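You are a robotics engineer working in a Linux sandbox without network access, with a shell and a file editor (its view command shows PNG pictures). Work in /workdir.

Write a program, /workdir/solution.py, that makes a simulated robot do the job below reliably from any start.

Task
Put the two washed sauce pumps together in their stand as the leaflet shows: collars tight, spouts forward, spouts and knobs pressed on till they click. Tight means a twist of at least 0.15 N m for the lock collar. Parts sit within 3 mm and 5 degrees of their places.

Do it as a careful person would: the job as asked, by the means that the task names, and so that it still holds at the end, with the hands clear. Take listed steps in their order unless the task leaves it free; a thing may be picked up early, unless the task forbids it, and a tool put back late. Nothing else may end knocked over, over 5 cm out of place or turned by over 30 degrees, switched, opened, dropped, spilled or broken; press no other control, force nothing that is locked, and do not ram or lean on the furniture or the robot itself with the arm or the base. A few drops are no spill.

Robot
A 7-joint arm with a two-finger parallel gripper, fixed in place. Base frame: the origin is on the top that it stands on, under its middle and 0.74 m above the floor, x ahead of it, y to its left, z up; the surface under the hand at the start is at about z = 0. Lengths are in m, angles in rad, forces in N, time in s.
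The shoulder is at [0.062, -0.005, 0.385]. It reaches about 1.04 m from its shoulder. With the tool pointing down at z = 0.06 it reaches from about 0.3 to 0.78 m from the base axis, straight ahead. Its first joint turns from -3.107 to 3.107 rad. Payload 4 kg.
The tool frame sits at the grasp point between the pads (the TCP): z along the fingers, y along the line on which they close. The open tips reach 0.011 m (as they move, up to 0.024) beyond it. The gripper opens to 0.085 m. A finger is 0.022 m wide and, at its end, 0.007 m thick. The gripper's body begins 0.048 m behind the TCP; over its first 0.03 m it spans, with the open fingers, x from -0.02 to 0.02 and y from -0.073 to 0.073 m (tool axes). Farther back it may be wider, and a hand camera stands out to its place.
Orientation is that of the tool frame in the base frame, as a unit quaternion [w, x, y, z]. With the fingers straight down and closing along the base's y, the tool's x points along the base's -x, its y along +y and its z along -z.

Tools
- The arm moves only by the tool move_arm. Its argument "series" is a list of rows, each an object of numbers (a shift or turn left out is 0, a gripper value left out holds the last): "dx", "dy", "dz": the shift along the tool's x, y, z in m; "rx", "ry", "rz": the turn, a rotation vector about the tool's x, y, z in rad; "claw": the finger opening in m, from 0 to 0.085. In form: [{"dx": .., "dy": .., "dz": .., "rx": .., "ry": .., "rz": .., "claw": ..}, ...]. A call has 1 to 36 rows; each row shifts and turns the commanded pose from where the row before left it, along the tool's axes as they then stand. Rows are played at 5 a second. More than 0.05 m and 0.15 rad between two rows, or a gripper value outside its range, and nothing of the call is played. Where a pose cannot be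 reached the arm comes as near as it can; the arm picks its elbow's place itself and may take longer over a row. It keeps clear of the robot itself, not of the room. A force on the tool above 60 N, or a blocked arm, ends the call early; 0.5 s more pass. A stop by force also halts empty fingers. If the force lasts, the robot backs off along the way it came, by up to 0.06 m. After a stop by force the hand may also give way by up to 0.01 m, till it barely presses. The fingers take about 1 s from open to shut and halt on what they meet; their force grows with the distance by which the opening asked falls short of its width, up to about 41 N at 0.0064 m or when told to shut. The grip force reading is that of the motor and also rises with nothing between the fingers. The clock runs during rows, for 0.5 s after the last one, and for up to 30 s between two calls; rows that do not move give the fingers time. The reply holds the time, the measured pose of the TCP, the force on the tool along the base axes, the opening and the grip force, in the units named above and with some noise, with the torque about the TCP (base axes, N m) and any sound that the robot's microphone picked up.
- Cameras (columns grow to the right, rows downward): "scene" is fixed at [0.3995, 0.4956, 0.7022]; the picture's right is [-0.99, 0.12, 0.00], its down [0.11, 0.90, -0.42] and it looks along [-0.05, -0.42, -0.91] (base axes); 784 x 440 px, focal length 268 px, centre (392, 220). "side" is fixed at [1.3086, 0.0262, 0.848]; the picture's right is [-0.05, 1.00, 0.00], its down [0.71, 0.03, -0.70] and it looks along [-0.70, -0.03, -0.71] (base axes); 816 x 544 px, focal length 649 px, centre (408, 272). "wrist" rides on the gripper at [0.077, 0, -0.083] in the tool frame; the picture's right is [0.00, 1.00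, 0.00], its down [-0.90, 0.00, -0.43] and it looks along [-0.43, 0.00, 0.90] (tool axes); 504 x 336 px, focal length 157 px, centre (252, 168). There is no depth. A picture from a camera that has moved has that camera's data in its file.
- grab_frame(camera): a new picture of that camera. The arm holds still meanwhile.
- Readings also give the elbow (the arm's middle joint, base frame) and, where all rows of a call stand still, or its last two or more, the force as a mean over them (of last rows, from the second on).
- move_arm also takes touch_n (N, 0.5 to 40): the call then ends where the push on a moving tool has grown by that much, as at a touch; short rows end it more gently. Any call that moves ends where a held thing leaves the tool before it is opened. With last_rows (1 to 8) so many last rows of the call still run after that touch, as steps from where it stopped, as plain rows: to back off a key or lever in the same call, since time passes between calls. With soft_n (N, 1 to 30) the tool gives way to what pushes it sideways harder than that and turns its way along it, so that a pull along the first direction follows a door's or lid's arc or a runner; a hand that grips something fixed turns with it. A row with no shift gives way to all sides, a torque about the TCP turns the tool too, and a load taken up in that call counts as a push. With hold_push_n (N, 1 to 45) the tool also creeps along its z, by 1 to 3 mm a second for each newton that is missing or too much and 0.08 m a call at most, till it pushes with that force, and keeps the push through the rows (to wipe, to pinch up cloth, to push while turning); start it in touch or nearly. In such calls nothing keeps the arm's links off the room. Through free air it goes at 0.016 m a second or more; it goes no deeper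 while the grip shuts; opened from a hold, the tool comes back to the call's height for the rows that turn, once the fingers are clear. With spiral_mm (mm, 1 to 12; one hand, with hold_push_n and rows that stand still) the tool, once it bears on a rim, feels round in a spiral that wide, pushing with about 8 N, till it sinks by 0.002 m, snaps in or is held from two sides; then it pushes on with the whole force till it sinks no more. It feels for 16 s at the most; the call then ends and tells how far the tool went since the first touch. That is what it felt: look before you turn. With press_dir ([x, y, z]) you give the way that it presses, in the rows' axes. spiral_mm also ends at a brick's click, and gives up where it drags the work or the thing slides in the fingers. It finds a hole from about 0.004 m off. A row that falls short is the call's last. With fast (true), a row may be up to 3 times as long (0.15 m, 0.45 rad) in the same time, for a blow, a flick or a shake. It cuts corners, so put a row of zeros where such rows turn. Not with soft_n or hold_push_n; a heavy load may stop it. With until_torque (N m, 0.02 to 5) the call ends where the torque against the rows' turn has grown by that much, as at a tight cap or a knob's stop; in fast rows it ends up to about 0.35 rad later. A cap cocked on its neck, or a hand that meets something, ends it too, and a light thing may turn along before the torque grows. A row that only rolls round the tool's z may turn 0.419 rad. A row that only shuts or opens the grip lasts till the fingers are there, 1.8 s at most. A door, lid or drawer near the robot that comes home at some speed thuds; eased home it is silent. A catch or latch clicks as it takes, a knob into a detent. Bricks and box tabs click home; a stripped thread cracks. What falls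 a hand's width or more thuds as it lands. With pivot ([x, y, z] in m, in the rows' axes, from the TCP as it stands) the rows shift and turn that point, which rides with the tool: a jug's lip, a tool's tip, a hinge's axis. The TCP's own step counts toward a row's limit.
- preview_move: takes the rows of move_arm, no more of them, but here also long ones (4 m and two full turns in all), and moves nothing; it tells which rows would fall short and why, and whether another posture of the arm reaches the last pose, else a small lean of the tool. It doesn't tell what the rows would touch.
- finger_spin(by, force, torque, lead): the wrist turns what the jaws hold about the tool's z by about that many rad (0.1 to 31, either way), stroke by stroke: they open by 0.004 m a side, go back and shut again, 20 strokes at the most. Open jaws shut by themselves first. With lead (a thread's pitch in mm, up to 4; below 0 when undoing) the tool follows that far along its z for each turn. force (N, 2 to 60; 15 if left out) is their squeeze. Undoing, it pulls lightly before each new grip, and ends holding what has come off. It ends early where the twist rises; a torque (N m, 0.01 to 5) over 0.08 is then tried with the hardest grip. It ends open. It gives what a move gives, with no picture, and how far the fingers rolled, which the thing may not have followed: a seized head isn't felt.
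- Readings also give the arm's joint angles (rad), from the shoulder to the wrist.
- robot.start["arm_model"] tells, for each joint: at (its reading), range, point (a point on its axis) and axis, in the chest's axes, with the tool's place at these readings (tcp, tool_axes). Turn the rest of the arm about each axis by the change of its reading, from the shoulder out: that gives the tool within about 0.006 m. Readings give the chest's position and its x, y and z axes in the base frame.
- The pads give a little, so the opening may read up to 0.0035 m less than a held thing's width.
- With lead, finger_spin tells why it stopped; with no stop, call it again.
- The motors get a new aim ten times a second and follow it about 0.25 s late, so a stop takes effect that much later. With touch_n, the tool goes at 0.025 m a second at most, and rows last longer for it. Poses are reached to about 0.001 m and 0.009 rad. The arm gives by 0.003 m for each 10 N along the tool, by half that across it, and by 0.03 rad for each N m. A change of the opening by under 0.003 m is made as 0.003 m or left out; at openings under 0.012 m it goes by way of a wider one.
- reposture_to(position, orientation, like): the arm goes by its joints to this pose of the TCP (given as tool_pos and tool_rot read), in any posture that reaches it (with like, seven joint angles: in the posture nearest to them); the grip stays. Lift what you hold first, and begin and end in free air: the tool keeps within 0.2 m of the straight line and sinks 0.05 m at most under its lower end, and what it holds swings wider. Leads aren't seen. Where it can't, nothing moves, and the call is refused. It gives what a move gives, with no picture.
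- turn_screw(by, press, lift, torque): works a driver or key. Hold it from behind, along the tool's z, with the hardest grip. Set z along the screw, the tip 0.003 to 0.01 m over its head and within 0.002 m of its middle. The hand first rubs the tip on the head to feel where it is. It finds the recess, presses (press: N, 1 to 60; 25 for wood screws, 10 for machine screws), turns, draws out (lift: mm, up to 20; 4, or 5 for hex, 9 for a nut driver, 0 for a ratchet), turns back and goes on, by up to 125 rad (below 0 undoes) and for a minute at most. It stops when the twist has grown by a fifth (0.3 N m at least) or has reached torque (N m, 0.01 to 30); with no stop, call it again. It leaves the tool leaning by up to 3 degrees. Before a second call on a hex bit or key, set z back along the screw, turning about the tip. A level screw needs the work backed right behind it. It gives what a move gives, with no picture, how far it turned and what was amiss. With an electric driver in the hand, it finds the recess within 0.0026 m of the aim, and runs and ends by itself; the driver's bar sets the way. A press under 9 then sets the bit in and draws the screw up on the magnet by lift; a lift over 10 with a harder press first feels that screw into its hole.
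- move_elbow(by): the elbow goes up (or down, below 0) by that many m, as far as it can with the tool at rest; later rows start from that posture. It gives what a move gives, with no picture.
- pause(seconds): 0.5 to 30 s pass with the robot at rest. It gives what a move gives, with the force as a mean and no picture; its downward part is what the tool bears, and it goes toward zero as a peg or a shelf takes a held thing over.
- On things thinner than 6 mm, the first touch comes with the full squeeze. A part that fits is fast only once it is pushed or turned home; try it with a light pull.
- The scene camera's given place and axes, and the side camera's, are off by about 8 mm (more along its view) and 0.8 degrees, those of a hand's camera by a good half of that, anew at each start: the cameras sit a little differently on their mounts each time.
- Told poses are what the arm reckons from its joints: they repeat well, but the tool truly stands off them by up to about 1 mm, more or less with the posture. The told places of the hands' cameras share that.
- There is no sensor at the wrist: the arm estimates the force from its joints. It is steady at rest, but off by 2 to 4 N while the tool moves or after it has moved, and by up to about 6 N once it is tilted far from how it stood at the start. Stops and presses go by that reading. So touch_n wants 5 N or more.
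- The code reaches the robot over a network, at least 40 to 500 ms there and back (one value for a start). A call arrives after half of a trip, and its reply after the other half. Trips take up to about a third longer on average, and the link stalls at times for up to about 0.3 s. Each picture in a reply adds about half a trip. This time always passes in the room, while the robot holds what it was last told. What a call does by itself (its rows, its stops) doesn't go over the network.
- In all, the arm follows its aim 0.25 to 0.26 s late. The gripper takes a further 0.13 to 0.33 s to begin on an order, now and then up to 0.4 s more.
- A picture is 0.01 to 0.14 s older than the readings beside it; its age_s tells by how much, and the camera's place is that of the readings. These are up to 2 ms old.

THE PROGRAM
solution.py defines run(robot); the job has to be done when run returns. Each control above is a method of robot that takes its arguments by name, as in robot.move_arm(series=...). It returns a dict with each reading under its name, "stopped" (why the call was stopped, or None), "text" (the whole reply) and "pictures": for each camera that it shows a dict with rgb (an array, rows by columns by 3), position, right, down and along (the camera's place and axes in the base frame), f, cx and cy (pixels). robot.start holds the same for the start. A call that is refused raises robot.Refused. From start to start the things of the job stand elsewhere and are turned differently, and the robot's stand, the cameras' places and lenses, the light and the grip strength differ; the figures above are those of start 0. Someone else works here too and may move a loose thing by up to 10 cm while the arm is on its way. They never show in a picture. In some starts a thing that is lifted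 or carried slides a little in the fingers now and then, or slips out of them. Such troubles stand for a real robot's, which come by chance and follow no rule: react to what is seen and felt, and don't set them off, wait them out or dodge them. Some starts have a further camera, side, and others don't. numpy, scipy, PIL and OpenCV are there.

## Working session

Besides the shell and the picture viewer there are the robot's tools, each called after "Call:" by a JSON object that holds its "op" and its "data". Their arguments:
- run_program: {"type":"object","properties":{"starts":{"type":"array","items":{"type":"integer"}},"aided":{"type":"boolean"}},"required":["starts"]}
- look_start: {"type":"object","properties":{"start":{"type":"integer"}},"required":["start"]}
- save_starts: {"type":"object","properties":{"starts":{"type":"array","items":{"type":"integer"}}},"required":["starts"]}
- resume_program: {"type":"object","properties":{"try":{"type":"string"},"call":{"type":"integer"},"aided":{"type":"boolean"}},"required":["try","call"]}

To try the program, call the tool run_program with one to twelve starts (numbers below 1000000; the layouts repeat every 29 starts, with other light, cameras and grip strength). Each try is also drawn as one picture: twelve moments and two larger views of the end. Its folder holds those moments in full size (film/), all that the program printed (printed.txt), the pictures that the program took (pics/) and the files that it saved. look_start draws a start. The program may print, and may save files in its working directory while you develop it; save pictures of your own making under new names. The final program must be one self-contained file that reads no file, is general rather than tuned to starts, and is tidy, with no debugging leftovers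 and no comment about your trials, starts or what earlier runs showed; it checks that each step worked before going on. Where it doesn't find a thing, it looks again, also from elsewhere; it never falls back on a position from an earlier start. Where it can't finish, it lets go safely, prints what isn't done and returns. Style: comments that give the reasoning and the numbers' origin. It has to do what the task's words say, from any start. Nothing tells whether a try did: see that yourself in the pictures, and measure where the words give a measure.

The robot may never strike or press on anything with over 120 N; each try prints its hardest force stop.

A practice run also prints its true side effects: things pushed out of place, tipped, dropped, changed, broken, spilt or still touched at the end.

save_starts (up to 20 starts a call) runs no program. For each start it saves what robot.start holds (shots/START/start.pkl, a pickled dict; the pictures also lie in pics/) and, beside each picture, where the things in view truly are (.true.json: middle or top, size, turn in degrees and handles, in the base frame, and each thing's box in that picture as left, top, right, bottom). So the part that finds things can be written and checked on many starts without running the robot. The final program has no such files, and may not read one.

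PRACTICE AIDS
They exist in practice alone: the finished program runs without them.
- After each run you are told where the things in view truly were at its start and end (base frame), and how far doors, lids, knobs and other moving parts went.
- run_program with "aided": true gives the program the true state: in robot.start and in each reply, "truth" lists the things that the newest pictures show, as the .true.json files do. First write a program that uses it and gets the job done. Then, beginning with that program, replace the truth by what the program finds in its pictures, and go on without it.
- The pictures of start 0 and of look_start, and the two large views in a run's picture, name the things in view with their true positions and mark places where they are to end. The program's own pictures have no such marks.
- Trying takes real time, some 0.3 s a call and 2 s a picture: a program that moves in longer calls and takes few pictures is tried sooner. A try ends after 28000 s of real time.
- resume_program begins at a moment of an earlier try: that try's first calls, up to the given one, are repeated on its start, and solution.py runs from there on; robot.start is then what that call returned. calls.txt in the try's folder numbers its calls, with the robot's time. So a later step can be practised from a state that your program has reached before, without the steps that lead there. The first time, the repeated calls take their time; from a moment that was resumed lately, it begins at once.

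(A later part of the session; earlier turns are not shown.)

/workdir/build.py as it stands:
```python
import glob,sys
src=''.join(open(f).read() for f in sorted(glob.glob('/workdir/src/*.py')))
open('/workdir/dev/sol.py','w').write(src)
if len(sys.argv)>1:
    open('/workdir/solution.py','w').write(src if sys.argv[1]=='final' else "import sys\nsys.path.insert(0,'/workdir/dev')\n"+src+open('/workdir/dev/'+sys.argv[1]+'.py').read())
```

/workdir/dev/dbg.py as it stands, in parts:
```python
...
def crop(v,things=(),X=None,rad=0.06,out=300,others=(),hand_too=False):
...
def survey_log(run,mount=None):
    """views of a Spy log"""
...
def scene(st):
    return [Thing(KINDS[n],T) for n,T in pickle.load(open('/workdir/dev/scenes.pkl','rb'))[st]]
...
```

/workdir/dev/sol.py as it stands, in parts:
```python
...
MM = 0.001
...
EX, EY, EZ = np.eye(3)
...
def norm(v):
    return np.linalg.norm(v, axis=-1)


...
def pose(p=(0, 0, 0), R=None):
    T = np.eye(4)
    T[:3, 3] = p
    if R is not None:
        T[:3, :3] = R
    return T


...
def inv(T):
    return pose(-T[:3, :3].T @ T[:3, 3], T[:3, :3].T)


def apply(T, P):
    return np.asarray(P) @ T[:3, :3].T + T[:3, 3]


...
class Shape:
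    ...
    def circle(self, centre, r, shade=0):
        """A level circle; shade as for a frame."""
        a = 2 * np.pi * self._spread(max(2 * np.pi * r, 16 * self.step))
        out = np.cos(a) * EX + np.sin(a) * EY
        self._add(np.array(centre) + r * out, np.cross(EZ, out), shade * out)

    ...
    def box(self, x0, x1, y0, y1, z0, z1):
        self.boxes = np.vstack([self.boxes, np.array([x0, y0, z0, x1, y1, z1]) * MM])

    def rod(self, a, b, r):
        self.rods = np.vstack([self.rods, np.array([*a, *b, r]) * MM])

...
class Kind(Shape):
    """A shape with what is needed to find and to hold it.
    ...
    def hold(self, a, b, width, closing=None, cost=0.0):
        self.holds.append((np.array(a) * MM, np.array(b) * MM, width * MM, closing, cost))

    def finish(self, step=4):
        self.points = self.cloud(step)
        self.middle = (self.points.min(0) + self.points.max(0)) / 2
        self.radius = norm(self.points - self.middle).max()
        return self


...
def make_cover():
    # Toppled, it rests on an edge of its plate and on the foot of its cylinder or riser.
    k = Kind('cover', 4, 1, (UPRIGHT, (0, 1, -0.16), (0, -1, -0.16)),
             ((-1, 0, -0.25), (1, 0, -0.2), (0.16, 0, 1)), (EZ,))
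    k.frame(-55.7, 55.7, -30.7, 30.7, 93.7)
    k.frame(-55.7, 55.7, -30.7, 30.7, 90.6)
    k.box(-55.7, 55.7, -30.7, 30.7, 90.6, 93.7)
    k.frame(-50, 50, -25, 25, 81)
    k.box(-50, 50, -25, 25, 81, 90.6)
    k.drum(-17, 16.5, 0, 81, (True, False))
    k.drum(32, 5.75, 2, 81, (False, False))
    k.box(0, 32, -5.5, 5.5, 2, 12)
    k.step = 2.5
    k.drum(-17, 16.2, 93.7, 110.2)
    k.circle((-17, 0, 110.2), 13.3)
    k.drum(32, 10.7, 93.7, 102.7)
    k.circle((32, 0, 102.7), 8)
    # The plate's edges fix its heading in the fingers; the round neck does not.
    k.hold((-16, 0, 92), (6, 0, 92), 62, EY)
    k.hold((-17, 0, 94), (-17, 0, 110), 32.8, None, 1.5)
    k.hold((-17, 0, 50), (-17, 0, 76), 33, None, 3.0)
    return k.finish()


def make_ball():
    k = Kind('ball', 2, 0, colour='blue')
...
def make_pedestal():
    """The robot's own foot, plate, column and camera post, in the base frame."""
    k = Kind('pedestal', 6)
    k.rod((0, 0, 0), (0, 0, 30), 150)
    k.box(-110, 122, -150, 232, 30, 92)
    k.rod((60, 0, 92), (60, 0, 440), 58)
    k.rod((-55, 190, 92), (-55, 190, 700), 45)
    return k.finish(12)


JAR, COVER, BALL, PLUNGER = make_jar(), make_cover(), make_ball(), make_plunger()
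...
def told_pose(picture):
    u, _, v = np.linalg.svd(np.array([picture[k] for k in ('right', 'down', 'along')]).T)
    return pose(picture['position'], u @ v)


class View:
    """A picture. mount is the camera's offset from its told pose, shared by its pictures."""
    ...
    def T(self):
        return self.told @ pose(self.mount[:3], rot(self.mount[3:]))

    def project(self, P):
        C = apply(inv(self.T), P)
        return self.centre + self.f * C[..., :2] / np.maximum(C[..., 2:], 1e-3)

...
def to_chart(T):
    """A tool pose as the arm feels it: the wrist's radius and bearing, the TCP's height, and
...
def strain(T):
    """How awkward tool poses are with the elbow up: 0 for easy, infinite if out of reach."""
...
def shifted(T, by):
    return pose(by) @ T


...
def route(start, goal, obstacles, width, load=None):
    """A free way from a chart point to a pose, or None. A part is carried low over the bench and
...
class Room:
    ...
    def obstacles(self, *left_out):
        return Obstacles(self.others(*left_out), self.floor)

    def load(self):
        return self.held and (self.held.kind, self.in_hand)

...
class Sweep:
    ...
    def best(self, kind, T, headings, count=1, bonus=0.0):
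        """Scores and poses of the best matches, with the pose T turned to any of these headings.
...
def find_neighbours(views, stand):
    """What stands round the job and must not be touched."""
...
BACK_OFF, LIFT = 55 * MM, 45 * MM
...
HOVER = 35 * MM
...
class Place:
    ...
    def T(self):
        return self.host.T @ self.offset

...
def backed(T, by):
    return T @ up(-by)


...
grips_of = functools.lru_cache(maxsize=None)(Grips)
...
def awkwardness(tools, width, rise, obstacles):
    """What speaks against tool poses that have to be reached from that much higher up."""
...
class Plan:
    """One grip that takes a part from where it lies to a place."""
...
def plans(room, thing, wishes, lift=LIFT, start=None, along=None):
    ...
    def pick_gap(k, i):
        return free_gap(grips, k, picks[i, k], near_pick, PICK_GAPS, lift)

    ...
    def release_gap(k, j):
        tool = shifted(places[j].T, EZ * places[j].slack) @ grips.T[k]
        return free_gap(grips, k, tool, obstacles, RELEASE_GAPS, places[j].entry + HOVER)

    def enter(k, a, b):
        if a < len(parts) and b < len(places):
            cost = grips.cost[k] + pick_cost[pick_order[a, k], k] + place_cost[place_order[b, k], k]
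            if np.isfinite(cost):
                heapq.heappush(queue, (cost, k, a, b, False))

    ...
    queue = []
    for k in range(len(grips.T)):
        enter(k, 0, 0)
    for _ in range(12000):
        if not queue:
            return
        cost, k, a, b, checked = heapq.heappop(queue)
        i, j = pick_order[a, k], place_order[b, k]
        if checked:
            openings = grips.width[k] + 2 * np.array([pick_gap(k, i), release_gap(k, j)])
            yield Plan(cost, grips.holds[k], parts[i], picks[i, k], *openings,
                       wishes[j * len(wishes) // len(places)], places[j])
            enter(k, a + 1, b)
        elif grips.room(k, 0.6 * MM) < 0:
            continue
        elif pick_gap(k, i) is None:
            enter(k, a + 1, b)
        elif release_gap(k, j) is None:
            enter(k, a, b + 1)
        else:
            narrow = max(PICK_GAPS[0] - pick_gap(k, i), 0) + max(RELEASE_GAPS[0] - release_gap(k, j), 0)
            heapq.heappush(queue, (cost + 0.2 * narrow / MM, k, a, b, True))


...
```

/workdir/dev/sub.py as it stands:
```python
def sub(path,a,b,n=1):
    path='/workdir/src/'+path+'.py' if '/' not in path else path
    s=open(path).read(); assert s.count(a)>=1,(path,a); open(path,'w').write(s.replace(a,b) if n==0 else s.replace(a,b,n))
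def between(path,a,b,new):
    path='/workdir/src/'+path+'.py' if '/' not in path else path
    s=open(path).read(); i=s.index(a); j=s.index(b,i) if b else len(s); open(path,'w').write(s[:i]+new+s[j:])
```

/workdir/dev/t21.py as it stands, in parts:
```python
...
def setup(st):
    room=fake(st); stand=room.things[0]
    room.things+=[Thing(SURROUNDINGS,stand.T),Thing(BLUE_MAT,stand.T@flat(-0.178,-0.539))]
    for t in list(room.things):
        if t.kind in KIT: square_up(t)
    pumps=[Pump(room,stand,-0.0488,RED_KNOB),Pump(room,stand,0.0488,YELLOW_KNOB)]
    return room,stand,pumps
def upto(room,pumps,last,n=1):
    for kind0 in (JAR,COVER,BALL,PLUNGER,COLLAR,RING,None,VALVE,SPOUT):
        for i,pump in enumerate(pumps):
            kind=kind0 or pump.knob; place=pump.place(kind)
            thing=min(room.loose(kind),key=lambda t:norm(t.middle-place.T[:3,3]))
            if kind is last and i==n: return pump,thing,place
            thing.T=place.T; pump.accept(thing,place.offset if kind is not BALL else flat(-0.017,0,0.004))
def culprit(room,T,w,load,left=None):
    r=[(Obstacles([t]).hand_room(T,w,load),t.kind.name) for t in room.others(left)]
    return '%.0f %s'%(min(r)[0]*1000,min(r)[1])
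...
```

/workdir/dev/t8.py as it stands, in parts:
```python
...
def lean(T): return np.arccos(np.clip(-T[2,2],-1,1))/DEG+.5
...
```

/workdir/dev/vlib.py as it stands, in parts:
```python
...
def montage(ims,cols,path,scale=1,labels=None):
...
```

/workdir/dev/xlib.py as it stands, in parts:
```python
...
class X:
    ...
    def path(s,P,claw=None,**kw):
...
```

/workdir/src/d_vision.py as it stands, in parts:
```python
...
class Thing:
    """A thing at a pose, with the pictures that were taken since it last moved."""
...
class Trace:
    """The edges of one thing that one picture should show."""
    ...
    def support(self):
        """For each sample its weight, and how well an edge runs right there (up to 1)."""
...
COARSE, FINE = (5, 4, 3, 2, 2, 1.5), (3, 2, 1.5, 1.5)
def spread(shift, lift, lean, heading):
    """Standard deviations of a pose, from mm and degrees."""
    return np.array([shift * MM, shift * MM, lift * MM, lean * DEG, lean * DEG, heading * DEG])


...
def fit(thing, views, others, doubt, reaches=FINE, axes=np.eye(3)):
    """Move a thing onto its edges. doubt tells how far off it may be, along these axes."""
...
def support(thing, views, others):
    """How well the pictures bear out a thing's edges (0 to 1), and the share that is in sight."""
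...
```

```bash
cd /workdir/dev; python3 - <<'EOF'
from t21 import *
from collections import Counter
room,stand,pumps=setup(8)
pump,thing,place=upto(room,pumps,COVER)
grips=grips_of(COVER); obs=room.obstacles(thing)
picks=thing.T@grips.T; c=awkwardness(picks[None],grips.width,LIFT,obs)[0]
key=lambda k:(round(grips.width[k]*1000),int(lean(picks[k])/15+.5)*15,grips.holds[k] is COVER.holds[2])
print(sorted(Counter(key(k) for k in np.nonzero(np.isfinite(c))[0]).items()))
ok=[k for k in np.nonzero(np.isfinite(c))[0] if grips.room(k,0.6*MM)>=0]
print(sorted(Counter(key(k) for k in ok).items()))
for k in ok[::2]:
    w=grips.width[k]; print(key(k),np.round(picks[k][:3,2],2),np.round(picks[k][:3,3]*1000),'own %.1f %.1f'%(grips.room(k,4*MM)*1000,grips.room(k,4*MM,BACK_OFF/3)*1000),culprit(room,picks[k],w+8*MM,None,thing),culprit(room,backed(picks[k],0.04),w+8*MM,None,thing))
ks=[k for k in range(len(c)) if grips.holds[k] is COVER.holds[2] and lean(picks[k])<35]
print(len(ks),Counter((int(lean(picks[k])/15+.5)*15,bool(np.isfinite(strain(picks[k]))),bool(np.isfinite(strain(shifted(picks[k],EZ*LIFT)))),bool(np.isfinite(strain(backed(picks[k],BACK_OFF)))),bool(np.isfinite(c[k])),bool(grips.room(k,0.6*MM)>=0)) for k in ks))
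print(apply(thing.T,[(-0.017,0,0.063),(0.032,0,0.063),(0.056,0,0.092),(-0.056,0,0.092)]))
EOF
```

```text
[((33, 15, False), 60), ((33, 15, True), 46), ((33, 30, False), 104), ((33, 30, True), 70), ((33, 45, False), 90), ((33, 45, True), 54), ((33, 60, False), 22), ((33, 60, True), 8), ((33, 75, False), 4)]
[((33, 15, False), 4), ((33, 15, True), 8), ((33, 30, False), 8), ((33, 30, True), 10), ((33, 45, False), 6)]
(33, 45, False) [ 0.59  0.46 -0.66] [  20. -207.   41.] own 1.2 7.1 -11 blue mat -16 surroundings
(33, 30, False) [ 0.38  0.31 -0.87] [  20. -202.   41.] own 3.4 8.3 -0 pedestal 13 pedestal
(33, 30, False) [ 0.38  0.31 -0.87] [  20. -202.   39.] own 2.9 7.3 -0 pedestal 12 pedestal
(33, 30, False) [ 0.38  0.31 -0.87] [  22. -200.   35.] own 0.7 4.5 -1 pedestal 10 pedestal
(33, 15, False) [ 0.13  0.31 -0.94] [  25. -202.   42.] own 0.5 5.0 0 pedestal 18 ball
(33, 15, False) [ 0.13  0.31 -0.94] [  25. -202.   42.] own 0.5 5.0 0 pedestal 18 ball
(33, 30, False) [ 0.38  0.31 -0.87] [  20. -202.   41.] own 3.4 8.3 -0 pedestal 13 pedestal
(33, 30, False) [ 0.38  0.31 -0.87] [  20. -202.   39.] own 2.9 7.3 -0 pedestal 12 pedestal
(33, 30, False) [ 0.38  0.31 -0.87] [  22. -200.   35.] own 0.7 4.5 -1 pedestal 10 pedestal
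(33, 15, True) [-0.13  0.28 -0.95] [  82. -196.   41.] own 4.1 9.7 -5 pedestal 13 pedestal
(33, 15, True) [-0.13  0.28 -0.95] [  81. -194.   37.] own 2.7 7.4 -5 pedestal 12 pedestal
(33, 30, True) [-0.38  0.24 -0.89] [  80. -196.   40.] own 1.8 7.7 -6 pedestal 7 pedestal
(33, 30, True) [-0.38  0.24 -0.89] [  79. -195.   37.] own 0.2 5.9 -6 pedestal 3 pedestal
(33, 30, True) [-0.38  0.24 -0.89] [  86. -194.   36.] own 0.2 6.1 -8 pedestal 3 pedestal
(33, 30, True) [-0.38  0.24 -0.89] [  79. -195.   39.] own 0.3 7.0 -6 pedestal 5 pedestal
(33, 30, True) [-0.38  0.24 -0.89] [  87. -194.   38.] own 0.8 7.1 -6 pedestal 4 pedestal
(33, 15, True) [-0.13  0.28 -0.95] [  82. -196.   41.] own 4.1 9.7 -5 pedestal 13 pedestal
(33, 15, True) [-0.13  0.28 -0.95] [  81. -194.   37.] own 2.7 7.4 -5 pedestal 12 pedestal
504 Counter({(30, False, False, False, False, False): 88, (15, False, False, False, False, False): 78, (30, False, False, False, False, True): 61, (30, True, True, True, True, False): 60, (30, True, True, True, False, False): 59, (15, True, True, True, True, False): 38, (15, False, False, False, False, True): 36, (0, False, False, False, False, True): 18, (30, True, False, False, False, False): 16, (15, True, True, True, False, False): 12, (0, False, False, False, False, False): 12, (30, True, True, True, True, True): 10, (30, True, False, True, False, False): 8, (15, True, True, True, True, True): 8})
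[[ 0.07236955 -0.19070809  0.02216544]
 [ 0.07884142 -0.23924112  0.02025234]
 [ 0.05341189 -0.26693538  0.022087  ]
 [ 0.03861902 -0.15600275  0.02645981]]
```

```bash
cd /workdir/dev; python3 - <<'EOF'
from t21 import *
s,V,tr=survey_log('018_start8')
X=np.array([0.05,-0.17,0.03])
def draw(v,X,rad,out):
    im=crop(v,(),X,rad,out)
    u=v.project(np.array(X)); h=rad*v.f/max(apply(inv(v.T),X)[2],0.02); sc=out/(2*h); o0=u-h
    def line(P,c):
        Q=apply(inv(v.T),P); P=P[Q[:,2]>0.02]
        for p in (v.project(P)-o0)*sc: cv2.circle(im,(int(p[0]),int(p[1])),1,c,-1)
    a=np.linspace(0,2*np.pi,120)
    line(np.c_[0.15*np.cos(a),0.15*np.sin(a),0*a],(255,0,255))
    for z in (0.092,):
        C=np.array([(-.11,-.15,z),(.122,-.15,z),(.122,.232,z),(-.11,.232,z),(-.11,-.15,z)])
        line(np.vstack([np.linspace(p,q,30) for p,q in zip(C,C[1:])]),(0,255,255))
    return im
order=sorted(range(len(V)),key=lambda i:norm(V[i].T[:3,3]-X))[:4]
st=pickle.load(open('/workdir/shots/8/start.pkl','rb'))
S=[View(st['pictures'][n],told_pose(st['pictures'][n]),np.zeros(6)) for n in ('scene','side')]
montage([draw(v,X,0.22,420) for v in [V[i] for i in order]+S],3,'/tmp/a.png',labels=list('abcdef'))
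print(find_neighbours(V,scene(8)[0])[1].middle)
EOF
```

```text
[-0.01297954 -0.30364638  0.01748213]
```

View /tmp/a.png

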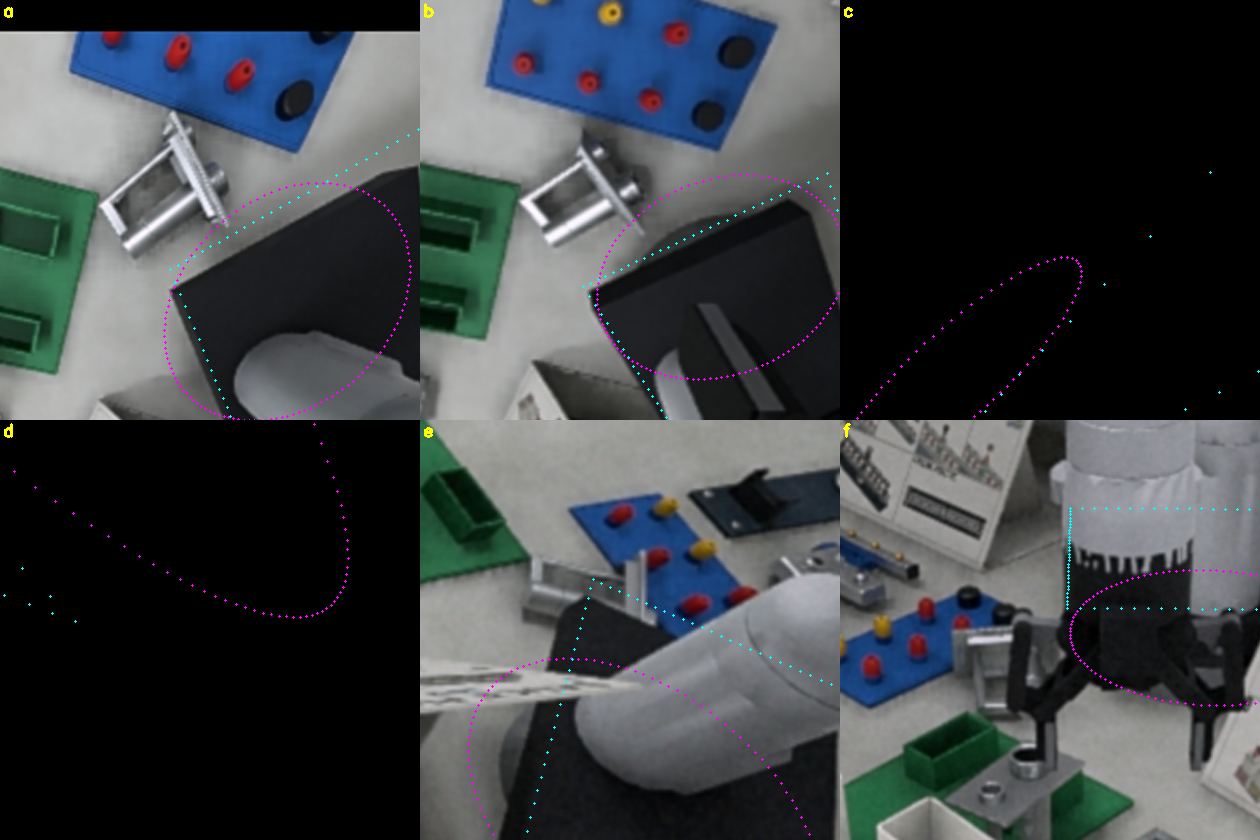

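```bash
cd /workdir/dev; cat ../src/d_vision.py | sed -n 1,215p
```

```text
# ---------------------------------------------------------------------------
# Pictures, and fitting the shapes to the edges in them.
# ---------------------------------------------------------------------------

class Thing:
    """A thing at a pose, with the pictures that were taken since it last moved."""

    def __init__(self, kind, T, views=()):
        self.kind, self.T, self.views = kind, T, list(views)
        self.mounted = False
        self.level = False
        self.failures = 0

    @property
    def middle(self):
        return apply(self.T, self.kind.middle)


# Hue ranges in degrees. Shade turns orange towards red, so the two overlap a little.
HUES = {'red': (-20, 9), 'orange': (7, 34), 'yellow': (36, 64), 'green': (100, 175),
        'blue': (200, 250)}


def balanced(image):
    """Take out the colour cast: most of what is bright and pale (table, floor, leaflet) is grey."""
    pixels = image[::4, ::4].reshape(-1, 3)
    light = pixels.max(1)
    pale = pixels[(light > np.percentile(light, 50)) & (pixels.min(1) > 0.6 * light)]
    if len(pale) < 50:
        return image
    grey = np.median(pale, 0)
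    return np.minimum(image * (grey.mean() / grey), 255)


def told_pose(picture):
    u, _, v = np.linalg.svd(np.array([picture[k] for k in ('right', 'down', 'along')]).T)
    return pose(picture['position'], u @ v)


class View:
    """A picture. mount is the camera's offset from its told pose, shared by its pictures."""

    def __init__(self, picture, told, mount, tool=None, width=None):
        self.f = picture['f']
        self.centre = np.array([picture['cx'], picture['cy']]) - 0.5
        self.told, self.mount = told, mount
        self.tool, self.width, self.held = tool, width, None
        self.image = balanced(cv2.GaussianBlur(np.asarray(picture['rgb'], np.float32), (0, 0), 0.6))
        self.size = np.array(self.image.shape[1::-1])
        self.masks = {}

    @property
    def T(self):
        return self.told @ pose(self.mount[:3], rot(self.mount[3:]))

    def project(self, P):
        C = apply(inv(self.T), P)
        return self.centre + self.f * C[..., :2] / np.maximum(C[..., 2:], 1e-3)

    def at(self, image, pixels):
        pixels = np.asarray(pixels, np.float32)
        return cv2.remap(image, pixels[..., 0], pixels[..., 1], cv2.INTER_CUBIC,
                         borderMode=cv2.BORDER_REPLICATE)

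    def shows(self, P, others=()):
        """Which points lie in the picture, hidden neither by the hand nor by these things."""
        eye, pixels = self.T[:3, 3], self.project(P)
        shown = ((pixels > 4) & (pixels < self.size - 5)).all(1)
        # A mat counts as thinner than it is, lest it hide the foot of what stands on it.
        blocks = [(t.kind, t.T, -3 * MM if t.kind.colour == 'green' else -0.3 * MM) for t in others]
        if self.tool is not None:
            blocks.append((hand(round(self.width / MM)).seen, self.tool, 1.2 * MM))
        for shape, T, grow in blocks:
            if shown.any():
                back = inv(T)
                shown[shown] = ~shape.hides(apply(back, P[shown]), apply(back, eye), grow)
        return shown

    def mask(self, colour):
        """1 where a pixel has that colour, 0 where not."""
        if colour not in self.masks:
            hue, strength, light = cv2.split(cv2.cvtColor(self.image, cv2.COLOR_RGB2HSV))
            if colour == 'black':
                found = (light < 0.52 * np.percentile(light, 85)) & (strength < 0.4)
            else:
                low, high = HUES[colour]
                found = ((hue - low) % 360 < high - low) & (light > 25)
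                found &= strength > (0.28 if colour == 'green' else 0.42)
            self.masks[colour] = found.astype(np.float32)
        return self.masks[colour]

    def clear(self):
        """1 where the picture shows the room, 0 where it shows the hand or what that holds."""
        if 'clear' not in self.masks:
            mask = np.ones(self.size[::-1], np.float32)
            solids = []
            if self.tool is not None:
                for box in hand(round(self.width / MM)).seen.boxes:
                    corners = list(itertools.product(*box.reshape(2, 3).T))
                    solids.append(apply(self.tool, corners))
            if self.held is not None:
                solids.append(apply(self.held.T, self.held.kind.points))
            for solid in solids:
                hull = cv2.convexHull(self.project(solid).clip(-9999, 9999).astype(np.int32))
                cv2.fillConvexPoly(mask, hull, 0)
            self.masks['clear'] = cv2.erode(mask, np.ones((7, 7)), borderValue=0)
        return self.masks['clear']


class Trace:
    """The edges of one thing that one picture should show."""

    def __init__(self, thing, view, others):
        self.thing, self.view = thing, view
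        eye = view.T[:3, 3]
        local_eye = apply(inv(thing.T), eye)
        P = thing.kind.edges(local_eye)[0]
        index = np.flatnonzero(~thing.kind.hides(P, local_eye))
        self.whole = len(index)
        sight = thing.middle - eye
        near = []
        for other in itertools.chain(others, [view.held] if view.held else []):
            along = np.clip((other.middle - eye) @ sight / (sight @ sight), 0, 1)
            if (other is not thing and norm(eye + along * sight - other.middle)
                    < other.kind.radius + thing.kind.radius):
                near.append(other)
        self.index = index[view.shows(apply(thing.T, P[index]), near)]

    def locate(self):
        """Bring the samples to the thing's present pose; gives their weights."""
        view, T = self.view, self.thing.T
        P, tangent, shade = (a[self.index] for a in
                             self.thing.kind.edges(apply(inv(T), view.T[:3, 3])))
        self.points = apply(T, P)
        self.pixels = view.project(self.points)
        along = view.project(apply(T, P + MM * unit(tangent))) - self.pixels
        self.normals = unit(along)[:, ::-1] * (1, -1)
        # Light falls from above, so the shades hold only for a thing that is upright.
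        lit = view.project(apply(T, P + MM * shade * (T[2, 2] > 0.7))) - self.pixels
        self.signs = np.sign(np.sum(lit * self.normals, 1))
        # Samples less than 3 px apart tell much the same, and share their weight.
        return np.minimum(norm(along) * self.thing.kind.step / 3, 1)

    def slopes(self, reach):
        """The picture's contrast across each edge, at offsets of half a pixel."""
        offsets = np.arange(-reach - 1, reach + 1.01, 0.5)
        lines = self.view.at(self.view.image, self.pixels[:, None]
                             + offsets[:, None] * self.normals[:, None])
        # A lens blurs the light, not the grey values: in these, what is dark looks too small.
        level = lines.mean((1, 2), keepdims=True) + 10
        lines = level * (np.maximum(lines, 0) / level) ** 2.2 / 2.2
        change = lines[:, 2:] - lines[:, :-2]
        return offsets[1:-1], norm(change) * (self.signs[:, None] * change.sum(2) >= 0)

    def equations(self, reach):
        """Offsets to the edges found within reach px, weights, and their derivatives
        by the thing's motion about its middle and by the camera's mount."""
        weight = self.locate()
        offsets, slope = self.slopes(reach)
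        inner = slope[:, 1:-1]
        peak = (inner >= slope[:, :-2]) & (inner > slope[:, 2:])
        appeal = peak * np.sqrt(inner) * np.exp(-(offsets[1:-1] / reach) ** 2)
        best, rows = appeal.argmax(1) + 1, np.arange(len(slope))
        before, top, after = (slope[rows, best + k] for k in (-1, 0, 1))
        offset = offsets[best] + 0.25 * (before - after) / np.minimum(before - 2 * top + after, -1e-6)
        # Grain makes slopes of up to about 4 grey levels; from about 12 on an edge is plain.
        weight = weight * (appeal.max(1) > 0) * top ** 2 / (top ** 2 + 12 ** 2)
        weight = weight / (1 + (offset / (0.4 * reach)) ** 2)
        # The samples of one picture share much of their error: they are worth 20 at the most.
        weight = weight / (1 + weight.sum() / 20) / EDGE_NOISE ** 2
        camera = self.view.T
        C = apply(inv(camera), self.points)
        depth = np.maximum(C[:, 2:], 0.01)
        pull = np.c_[self.normals, -np.sum(self.normals * C[:, :2] / depth, 1)] * self.view.f / depth
        world = pull @ camera[:3, :3].T
        by_thing = np.c_[world, np.cross(self.points - self.thing.middle, world)]
        return offset, weight, by_thing, -np.c_[pull, np.cross(C, pull)]

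    def support(self):
        """For each sample its weight, and how well an edge runs right there (up to 1)."""
        weight = self.locate()
        offsets, slope = self.slopes(3)
        on = slope[:, np.abs(offsets) < 0.6].max(1)
        off = slope[:, np.abs(offsets) > 1.4]
        step = 0.5 * self.normals[:, ::-1] * (1, -1)
        ends = self.view.at(self.view.image, self.pixels[:, None] + np.stack([step, -step], 1))
        lengthwise = norm(ends[:, 0] - ends[:, 1])
        # Grain and clutter change as much along the line as across; a shadow is no sharper
        # on the line than beside it.
        beside = np.minimum(off[:, :4].min(1), off[:, 4:].min(1))
        edge = np.maximum(on - 1.5 * lengthwise - beside, 0)
        return weight, edge / (edge + 0.25 * on + 4)


# An edge is placed to about this many px, counting what the simple shapes leave out.
EDGE_NOISE = 0.6
COARSE, FINE = (5, 4, 3, 2, 2, 1.5), (3, 2, 1.5, 1.5)


def spread(shift, lift, lean, heading):
    """Standard deviations of a pose, from mm and degrees."""
    return np.array([shift * MM, shift * MM, lift * MM, lean * DEG, lean * DEG, heading * DEG])


def traces(thing, views, others):
    found = (Trace(thing, view, others) for view in views)
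    return [trace for trace in found if len(trace.index) > 5]


def nudge(thing, step):
    middle = thing.middle
    thing.T = pose(middle + step[:3], rot(step[3:])) @ pose(-middle) @ thing.T
```

```bash
cd /workdir/dev; sed -n 215,240p ../src/d_vision.py; python3 - <<'EOF'
from t21 import *
def corner_kind(sy):
    k=Kind('c',4)
    k.line((0,0,0),(-150,0,0),None) if 0 else None
    k.line((-5,0,0),(-170,0,0)); k.line((0,sy*5,0),(0,sy*170,0))
    k.box(-170,0,*sorted((0,sy*170)),-1,0)
    return k.finish()
ims=[]
for run,sy,y0 in (('018_start8',1,-0.132),('017_start0',1,-0.132),('017_start23',1,-0.132),('018_start4',-1,0.215),('018_start7',-1,0.215),('018_start3',-1,0.215)):
    try: s,V,tr=survey_log(run)
    except Exception as e: print(run,e); continue
    k=corner_kind(sy); best=[]
    for z in (0.07,0.08,0.09,0.1):
      for x in (0.1,0.12):
        for dy in (-0.012,0,0.012):
            t=Thing(k,pose((x,y0+dy,z))); fit(t,V,[],spread(10,10,0.05,0.05),(6,6)+COARSE); best.append((support(t,V,[])[0],t))
    sc,t=max(best,key=lambda b:b[0]); print(run,round(sc,2),np.round(t.T[:3,3]*1000,1))
    vs=sorted(V,key=lambda v:-len(Trace(t,v,[]).index))[:2]
    ims+=[crop(v,[t],t.T[:3,3],0.16,280) for v in vs]
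montage(ims,6,'/tmp/a.png',labels=[str(i) for i in range(len(ims))])
EOF
```

```text
def fit(thing, views, others, doubt, reaches=FINE, axes=np.eye(3)):
    """Move a thing onto its edges. doubt tells how far off it may be, along these axes."""
    both = np.kron(np.eye(2), axes)
    prior = both @ np.diag(doubt ** -2.0) @ both.T
    moved = np.zeros(6)
    for k, reach in enumerate(reaches):
        if k % 2 == 0:
            seen = traces(thing, views, others)
        normal, right = prior.copy(), -prior @ moved
        for trace in seen:
            offset, weight, J, _ = trace.equations(reach)
            normal += J.T @ (J * weight[:, None])
            right += J.T @ (weight * offset)
        step = np.linalg.solve(normal, right)
        moved += step
        nudge(thing, step)


def support(thing, views, others):
    """How well the pictures bear out a thing's edges (0 to 1), and the share that is in sight."""
    seen = traces(thing, views, others)
    if not seen:
        return 0.0, 0.0
    weight, good = np.hstack([trace.support() for trace in seen])
018_start8 0.64 [ 128.1 -131.2   76.8]
017_start0 0.57 [ 119.6 -131.    68.5]
017_start23 0.46 [ 125.5 -137.5  100.5]
018_start4 0.65 [122.3 217.1  73. ]
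018_start7 0.51 [115.4 219.   68. ]
018_start3 0.66 [121.1 215.   60. ]
```

View /tmp/a.png

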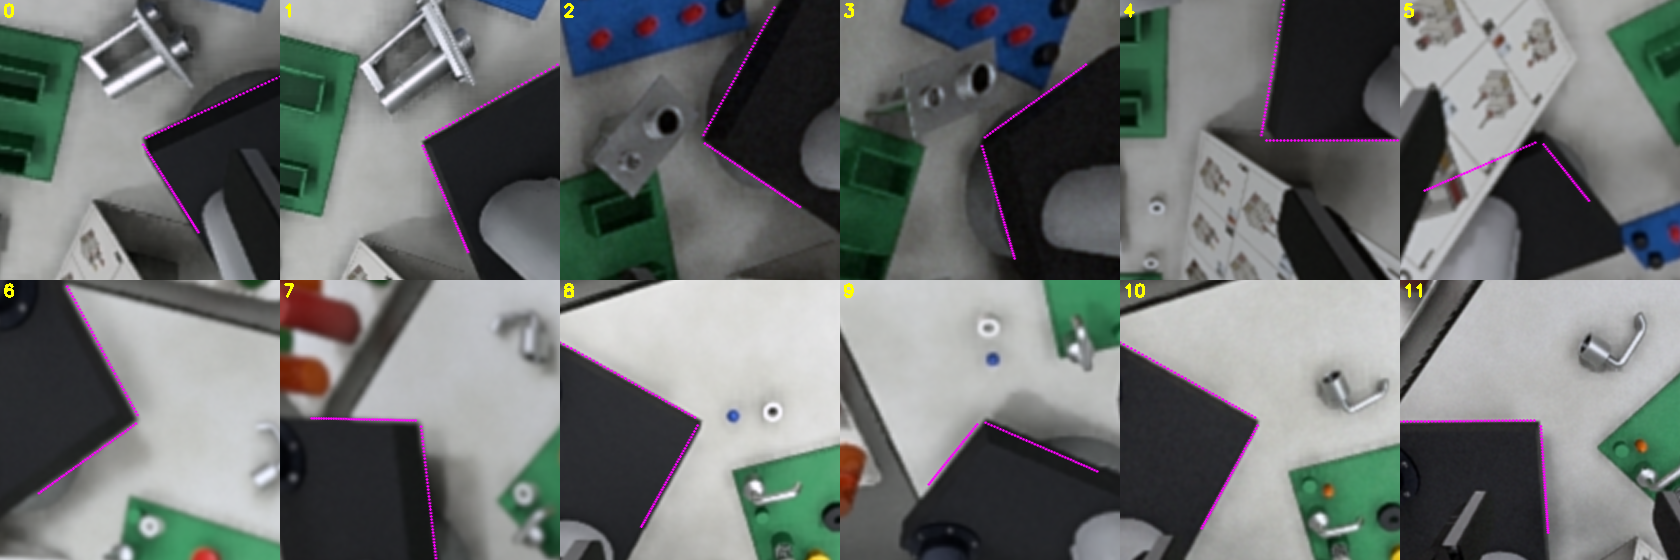

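```bash
cd /workdir && python3 - <<'EOF'
import sys; sys.path.insert(0,'/workdir/dev')
from sub import *
sub('c_models','''    k.rod((0, 0, 0), (0, 0, 30), 150)
    k.box(-110, 122, -150, 232, 30, 92)
''','''    k.rod((0, 0, 0), (0, 0, 50), 142)
    k.box(-110, 125, -134, 221, 50, 92)
''')
sub('c_models','''    k.hold((-17, 0, 50), (-17, 0, 76), 33, None, 3.0)
''','''    k.hold((-17, 0, 50), (-17, 0, 76), 33, None, 3.0)
    # Lying in a tight spot, it can still be pinched across plate and lip, between neck and nipple.
    for s in (-1, 1):
        k.hold((10, 10 * s, 87.3), (10, 24 * s, 87.3), 12.7, EZ, 5.0)
''')
sub('i_grasp','''        if checked:
            openings = grips.width[k] + 2 * np.array([pick_gap(k, i), release_gap(k, j)])
            yield Plan(cost, grips.holds[k], parts[i], picks[i, k], *openings,
                       wishes[j * len(wishes) // len(places)], places[j])
            enter(k, a + 1, b)
''','''        if checked:
            openings = grips.width[k] + 2 * np.array([pick_gap(k, i), release_gap(k, j)])
            over = shifted(places[j].T, EZ * (places[j].entry + HOVER)) @ grips.T[k]
            if not lift or route(to_chart(shifted(picks[i, k], EZ * lift)), over, obstacles, grips.width[k],
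                                 (kind, inv(grips.T[k]))):
                yield Plan(cost, grips.holds[k], parts[i], picks[i, k], *openings,
                           wishes[j * len(wishes) // len(places)], places[j])
            enter(k, a + 1, b)
''')
EOF
python3 build.py trace; cd dev;  (timeout 560 python3 t20.py 3 8 0 1 2 5 > /tmp/o1.txt 2>&1 & timeout 560 python3 t20.py 4 6 9 10 11 12 23 > /tmp/o2.txt 2>&1; wait; cat /tmp/o1.txt /tmp/o2.txt | cut -c1-230)
```

```text
3 52s   aside valve ('parts mat', 0, '1.5 h0 15/15 g7/6', ' n21 [4, 4, 5, 6, 6, 4]')
    cover [-17 -43] t75 -> jar0 9.7 h1 35/75 g11/6 n70 [4, 4, 6, 5, 5, 4] ->  0.4 h0 15/15 g11/6 n22 [5, 5, 10, 15, 15, 15] 9s
    spout [-2 45] t105 -> cov0 8.8 h1 46/60 g11/6 n46 [4, 3, 3, 11, 21, 17] ->  0.1 h0 0/0 g11/6 n13 [16, 21, 21, 21, 21, 17] 8s
8 59s  cover [-18 -40] t84 -> jar0 8.5 h1 29/60 g4/3 n79 [3, 3, 3, 2, 5, 4] ->  0.1 h0 0/0 g11/6 n29 [5, 5, 8, 15, 15, 15] 9s
    valve [14 40] t2 -> par0 1.7 h0 29/30 g11/6 n17 [4, 4, 4, 4, 4, 4] ->  2.5 h0 0/0 g11/6 n27 [5, 5, 11, 15, 15, 16] 16s
   no valve
    spout [-7 40] t106 -> par0 11.5 h1 48/60 g7/6 n54 [4, 4, 3, 4, 5, 5] ->  1.1 h0 0/0 g11/6 n37 [5, 5, 5, 15, 15, 17] 12s
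    spout [ 3 43] t106 -> jar106 3.7 h1 18/19 g11/6 n48 [4, 4, 4, 11, 11, 4] -> par0 8.6 h1 46/60 g11/6 n57 [5, 5, 9, 12, 12, 5] ->  0.5 h0 0/0 g11/6 n35 [5, 5, 5, 9, 14, 17] 17s
0 30s no valve
    spout [-2 50] t100 -> jar106 12.7 h4 51/44 g4/3 n51 [4, 4, 8, 13, 16, 4] -> par0 7.9 h1 46/60 g11/6 n66 [5, 11, 18, 18, 18, 5] ->  0.3 h0 0/0 g11/6 n43 [5, 5, 5, 7, 15, 17] 18s
1 32s  spout [18 32] t102 -> cov0 12.3 h1 45/60 g7/6 n36 [4, 3, 3, 11, 16, 17] ->  0.0 h0 0/0 g11/6 n9 [16, 16, 16, 16, 17, 17] 8s
    spout [ 1 44] t109 -> cov0 9.7 h1 34/75 g11/6 n51 [4, 4, 3, 13, 22, 17] BAD1 ->  0.0 h0 0/0 g11/6 n9 [16, 16, 16, 16, 17, 17] 7s
2 34s   aside valve ('parts mat', 0, '0.2 h0 0/0 g11/6', ' n20 [4, 9, 9, 9, 9, 4]')
    jar [ 10 -41] t6 ->  9.5 h1 39/45 g11/6 n39 [4, 4, 4, 11, 12, 8] 3s
    jar [ -6 -42] t8 ->  9.2 h1 37/45 g11/6 n55 [4, 6, 13, 13, 13, 8] 2s
    spout [ 4 37] t104 -> cov0 8.2 h1 44/60 g11/6 n53 [4, 4, 4, 9, 15, 17] ->  0.2 h0 0/0 g11/6 n13 [16, 21, 21, 21, 21, 17] 6s
    spout [-14  46] t104 -> cov0 8.6 h1 45/60 g11/6 n44 [4, 2, 4, 5, 15, 17] ->  0.2 h0 0/0 g11/6 n13 [16, 21, 21, 21, 21, 17] 5s
5 42s  jar [  9 -31] t1 ->  5.2 h1 16/15 g11/6 n27 [5, 13, 14, 14, 14, 8] BAD1 0s
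    cover [  3 -44] t0 ->  11.4 h1 45/45 g7/6 n38 [4, 6, 7, 11, 16, 15] BAD1 3s
     aside plunger ('parts mat', 0, '0.0 h0 2/0 g11/6', ' n20 [5, 5, 5, 5, 5, 4]')
    ball [-13  22] t0 NONE ->  1.0 h0 0/0 g11/6 n29 [5, 13, 17, 17, 17, 17] 3s
    valve [-21  38] t0 -> par0 1.8 h0 30/30 g11/6 n17 [4, 4, 4, 4, 4, 4] ->  2.5 h0 0/0 g11/6 n25 [5, 5, 6, 11, 14, 16] 8s
    spout [15  6] t107 -> par106 3.1 h1 3/1 g11/6 n16 [4, 4, 4, 4, 4, 4] -> cov0 9.6 h1 46/60 g11/6 n58 [5, 5, 10, 21, 23, 17] ->  0.1 h0 0/0 g11/6 n13 [16, 21, 21, 21, 21, 17] 12s
    spout [14 48] t105 -> cov0 9.3 h1 48/60 g11/6 n34 [4, 3, 3, 8, 15, 17] ->  0.5 h0 15/15 g11/6 n15 [16, 21, 21, 21, 21, 17] 6s
4 39s  ring [-9 33] t0 ->  6.3 h0 45/45 g11/6 n70 [5, 8, 8, 11, 17, 22] 3s
    valve [16 37] t89 -> par0 8.0 h0 60/30 g11/6 n26 [4, 4, 3, 3, 3, 4] ->  2.5 h0 0/0 g11/6 n25 [5, 5, 5, 11, 14, 16] 11s
    spout [ 4 46] t103 -> cov0 9.0 h1 44/60 g11/6 n42 [4, 2, 3, 5, 13, 17] ->  0.5 h0 15/15 g11/6 n15 [16, 21, 21, 21, 21, 17] 7s
6 52s   aside valve ('jar mat', 90, '0.8 h0 0/0 g11/6', ' n20 [4, 7, 7, 7, 7, 4]')
    valve [  3 -16] t90 -> jar90 1.5 h0 0/15 g11/6 n14 [5, 5, 4, 4, 4, 4] -> par0 6.4 h0 60/30 g11/6 n43 [5, 10, 14, 16, 16, 4] ->  2.5 h0 0/0 g11/6 n31 [5, 5, 5, 14, 17, 16] 23s
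    spout [10 43] t103 -> cov0 9.7 h1 43/60 g11/6 n37 [4, 3, 3, 6, 15, 17] ->  0.1 h0 0/0 g11/6 n13 [16, 21, 21, 21, 21, 17] 9s
9 29s  jar [  5 -42] t0 -> jar0 10.8 h2 60/60 g11/6 n34 [4, 3, 3, 3, 3, 4] ->  2.4 h6 30/30 g11/6 n30 [5, 6, 12, 13, 14, 8] 3s
    spout [-13  43] t110 -> cov0 9.8 h1 36/75 g11/6 n42 [4, 4, 5, 13, 22, 17] ->  0.0 h0 0/0 g11/6 n7 [16, 16, 16, 16, 17, 17] 8s
10 20s  ring [-16  14] t89 ->  6.3 h0 30/60 g11/6 n57 [4, 5, 10, 17, 22, 22] 3s
   no valve
    spout [-11  43] t107 -> cov0 10.3 h1 35/75 g11/6 n45 [4, 10, 10, 10, 14, 17] ->  0.1 h0 0/0 g11/6 n13 [16, 21, 21, 21, 21, 17] 7s
11 41s  cover [ 15 -36] t0 ->  10.0 h1 45/45 g7/6 n42 [5, 6, 8, 13, 16, 15] 5s
    spout [-5 36] t104 -> jar106 4.0 h1 18/16 g11/6 n59 [4, 4, 4, 4, 4, 4] -> par0 10.8 h1 61/45 g11/6 n84 [5, 9, 9, 9, 9, 5] ->  0.4 h0 15/15 g11/6 n32 [5, 5, 11, 21, 23, 17] 17s
    spout [-29  24] t106 -> cov0 9.2 h1 48/60 g11/6 n37 [4, 3, 6, 19, 24, 17] ->  0.5 h0 15/15 g11/6 n15 [16, 21, 21, 21, 21, 17] 7s
12 21s  cover [-27 -29] t80 ->  6.3 h1 50/30 g7/6 n53 [4, 22, 20, 17, 15, 15] 1s
    valve [ 3 12] t89 -> par90 2.2 h0 16/15 g11/6 n32 [4, 4, 4, 4, 4, 4] -> par0 8.0 h0 60/30 g11/6 n43 [5, 4, 4, 3, 4, 4] ->  2.5 h0 0/0 g11/6 n30 [5, 5, 5, 13, 17, 16] 10s
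   no spout
23 48s  valve [13 41] t0 -> jar0 1.9 h0 30/30 g11/6 n41 [4, 4, 4, 4, 4, 4] ->  2.5 h0 0/0 g11/6 n28 [5, 5, 8, 12, 14, 16] 12s
    spout [-3 48] t105 -> jar106 4.2 h1 22/19 g11/6 n47 [4, 4, 7, 8, 8, 4] -> par0 8.6 h1 46/60 g11/6 n99 [5, 4, 13, 16, 17, 5] ->  0.0 h0 0/0 g11/6 n34 [5, 5, 6, 16, 21, 17] 14s
    spout [12 49] t107 -> jar106 8.4 h1 35/31 g4/6 n48 [4, 4, 5, 17, 17, 4] -> par0 8.7 h1 46/60 g11/6 n109 [5, 5, 19, 21, 21, 5] ->  0.0 h0 0/0 g11/6 n27 [5, 5, 5, 10, 15, 17] 14s
```

Call:
{"op": "run_program", "data": {"starts": [124,121], "aided": true}}

```text
start 124: the program ran to its end; ended at 1590 s after 1219 calls; force stops 0; side effects: none; picture: runs/026_start124/film.png
truly, at the start (base frame, m): sauce jar middle [0.402, -0.386, 0.062], turned -33.0 degrees; pump cover middle [0.083, -0.208, 0.025], turned 8.0 degrees; valve ball middle [0.634, -0.113, 0.009], turned 54.0 degrees; pump plunger middle [0.542, 0.132, 0.077], turned -135.0 degrees; portion ring middle [0.567, -0.169, 0.008], turned -148.0 degrees; outlet valve middle [0.645, 0.297, 0.019], turned -153.0 degrees; sauce jar middle [0.493, -0.237, 0.059], turned 137.0 degrees; pump cover middle [0.393, -0.187, 0.063], turned 55.0 degrees; valve ball middle [0.909, 0.113, 0.009], turned 173.0 degrees; pump plunger middle [0.584, 0.174, 0.077], turned -135.0 degrees; portion ring middle [0.453, 0.094, 0.008], turned 31.0 degrees; outlet valve middle [0.871, 0.13, 0.011], turned 162.0 degrees; lock collar middle [0.663, 0.04, 0.017], turned -64.0 degrees; ketchup knob middle [0.764, 0.127, 0.021], turned -135.0 degrees; sauce spout middle [0.723, 0.277, 0.013], turned 124.0 degrees; lock collar middle [0.665, 0.131, 0.017], turned -135.0 degrees
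truly, at the end (base frame, m): sauce jar middle [0.527, -0.019, 0.062], turned 45.0 degrees; pump cover middle [0.528, -0.019, 0.081], turned 45.0 degrees; valve ball middle [0.447, -0.075, 0.041], turned -54.0 degrees; pump plunger middle [0.446, -0.074, 0.123], turned -168.0 degrees; portion ring middle [0.447, -0.075, 0.149], turned -71.0 degrees; outlet valve middle [0.483, -0.111, 0.131], turned 101.0 degrees; sauce jar middle [0.459, -0.087, 0.062], turned -135.0 degrees; pump cover middle [0.459, -0.088, 0.081], turned 45.0 degrees; valve ball middle [0.514, -0.007, 0.041], turned 113.0 degrees; pump plunger middle [0.515, -0.007, 0.123], turned 170.0 degrees; portion ring middle [0.515, -0.006, 0.149], turned -126.0 degrees; outlet valve middle [0.552, -0.043, 0.131], turned 105.0 degrees; lock collar middle [0.447, -0.075, 0.132], turned -60.0 degrees; ketchup knob middle [0.446, -0.074, 0.195], turned 138.0 degrees; sauce spout middle [0.499, -0.128, 0.152], turned 44.0 degrees; lock collar middle [0.515, -0.006, 0.132], turned 164.0 degrees
Trying again, as the part slipped out of the fingers.
Trying again, as the spout is no longer where it was.
Trying again, as the spout is no longer where it was.
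Trying again, as the spout is no longer where it was.
Trying again, as the part slipped out of the fingers.
Stopped, as no spout was found. Not done: spout in place (yellow knob pump), spout pressed on (yellow knob pump), centred at the end (red knob pump), centred at the end (yellow knob pump).

start 121: the program ran to its end; ended at 2566 s after 1581 calls; force stops 0; side effects: sp stand tipped; picture: runs/026_start121/film.png
truly, at the start (base frame, m): sauce jar middle [0.859, -0.194, 0.062], turned 135.0 degrees; pump cover middle [0.803, -0.085, 0.063], turned -61.0 degrees; valve ball middle [0.339, 0.022, 0.017], turned -41.0 degrees; pump plunger middle [0.398, 0.012, 0.077], turned -45.0 degrees; portion ring middle [0.592, 0.232, 0.008], turned 151.0 degrees; outlet valve middle [0.163, 0.08, 0.011], turned 121.0 degrees; sauce jar middle [0.725, 0.021, 0.054], turned 18.0 degrees; pump cover middle [0.917, -0.323, 0.055], turned -40.0 degrees; valve ball middle [0.537, 0.089, 0.009], turned -7.0 degrees; pump plunger middle [0.356, 0.054, 0.077], turned -45.0 degrees; portion ring middle [0.478, 0.331, 0.008], turned 178.0 degrees; outlet valve middle [0.621, 0.059, 0.011], turned -70.0 degrees; lock collar middle [0.455, 0.182, 0.017], turned -45.0 degrees; ketchup knob middle [0.403, 0.234, 0.021], turned -45.0 degrees; sauce spout middle [0.649, 0.112, 0.013], turned -140.0 degrees; lock collar middle [0.374, 0.166, 0.017], turned 41.0 degrees
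truly, at the end (base frame, m): sauce jar middle [0.584, -0.094, 0.059], turned -161.0 degrees; pump cover middle [0.684, -0.088, 0.062], turned -151.0 degrees; pump plunger middle [0.708, -0.13, 0.043], turned 30.0 degrees; portion ring middle [0.73, -0.169, 0.042], turned -149.0 degrees; outlet valve middle [0.609, -0.169, 0.09], turned 14.0 degrees; sauce jar middle [0.674, -0.057, 0.059], turned -158.0 degrees; pump cover middle [0.595, -0.125, 0.051], turned -162.0 degrees; valve ball middle [0.67, -0.063, 0.042], turned 83.0 degrees; pump plunger middle [0.608, -0.167, 0.038], turned -155.0 degrees; portion ring middle [0.617, -0.195, 0.041], turned 29.0 degrees; outlet valve middle [0.709, -0.132, 0.095], turned -151.0 degrees; lock collar middle [0.709, -0.132, 0.043], turned -151.0 degrees; ketchup knob middle [0.744, -0.194, 0.042], turned -151.0 degrees; sauce spout middle [0.324, 0.062, 0.021], turned -35.0 degrees; lock collar middle [0.61, -0.176, 0.04], turned -158.0 degrees; mustard knob middle [0.629, -0.236, 0.048], turned 13.0 degrees
Trying again, as the ball is no longer where it was.
Trying again, as the ball is no longer where it was.
Trying again, as the spout is no longer where it was.
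Trying again, as the spout is no longer where it was.
Trying again, as the arm was stopped (stopped in row 3: the arm was blocked (hand on something outside); the commanded pose is now the measured one).
Trying again, as the spout is no longer where it was.
Trying again, as the spout is no longer where it was.
Trying again, as the spout is no longer where it was.
Stopped, as the spout is no longer where it was. Not done: spout in place (red knob pump), spout pressed on (red knob pump), spout in place (yellow knob pump), spout pressed on (yellow knob pump), centred at the end (red knob pump), centred at the end (yellow knob pump).
```

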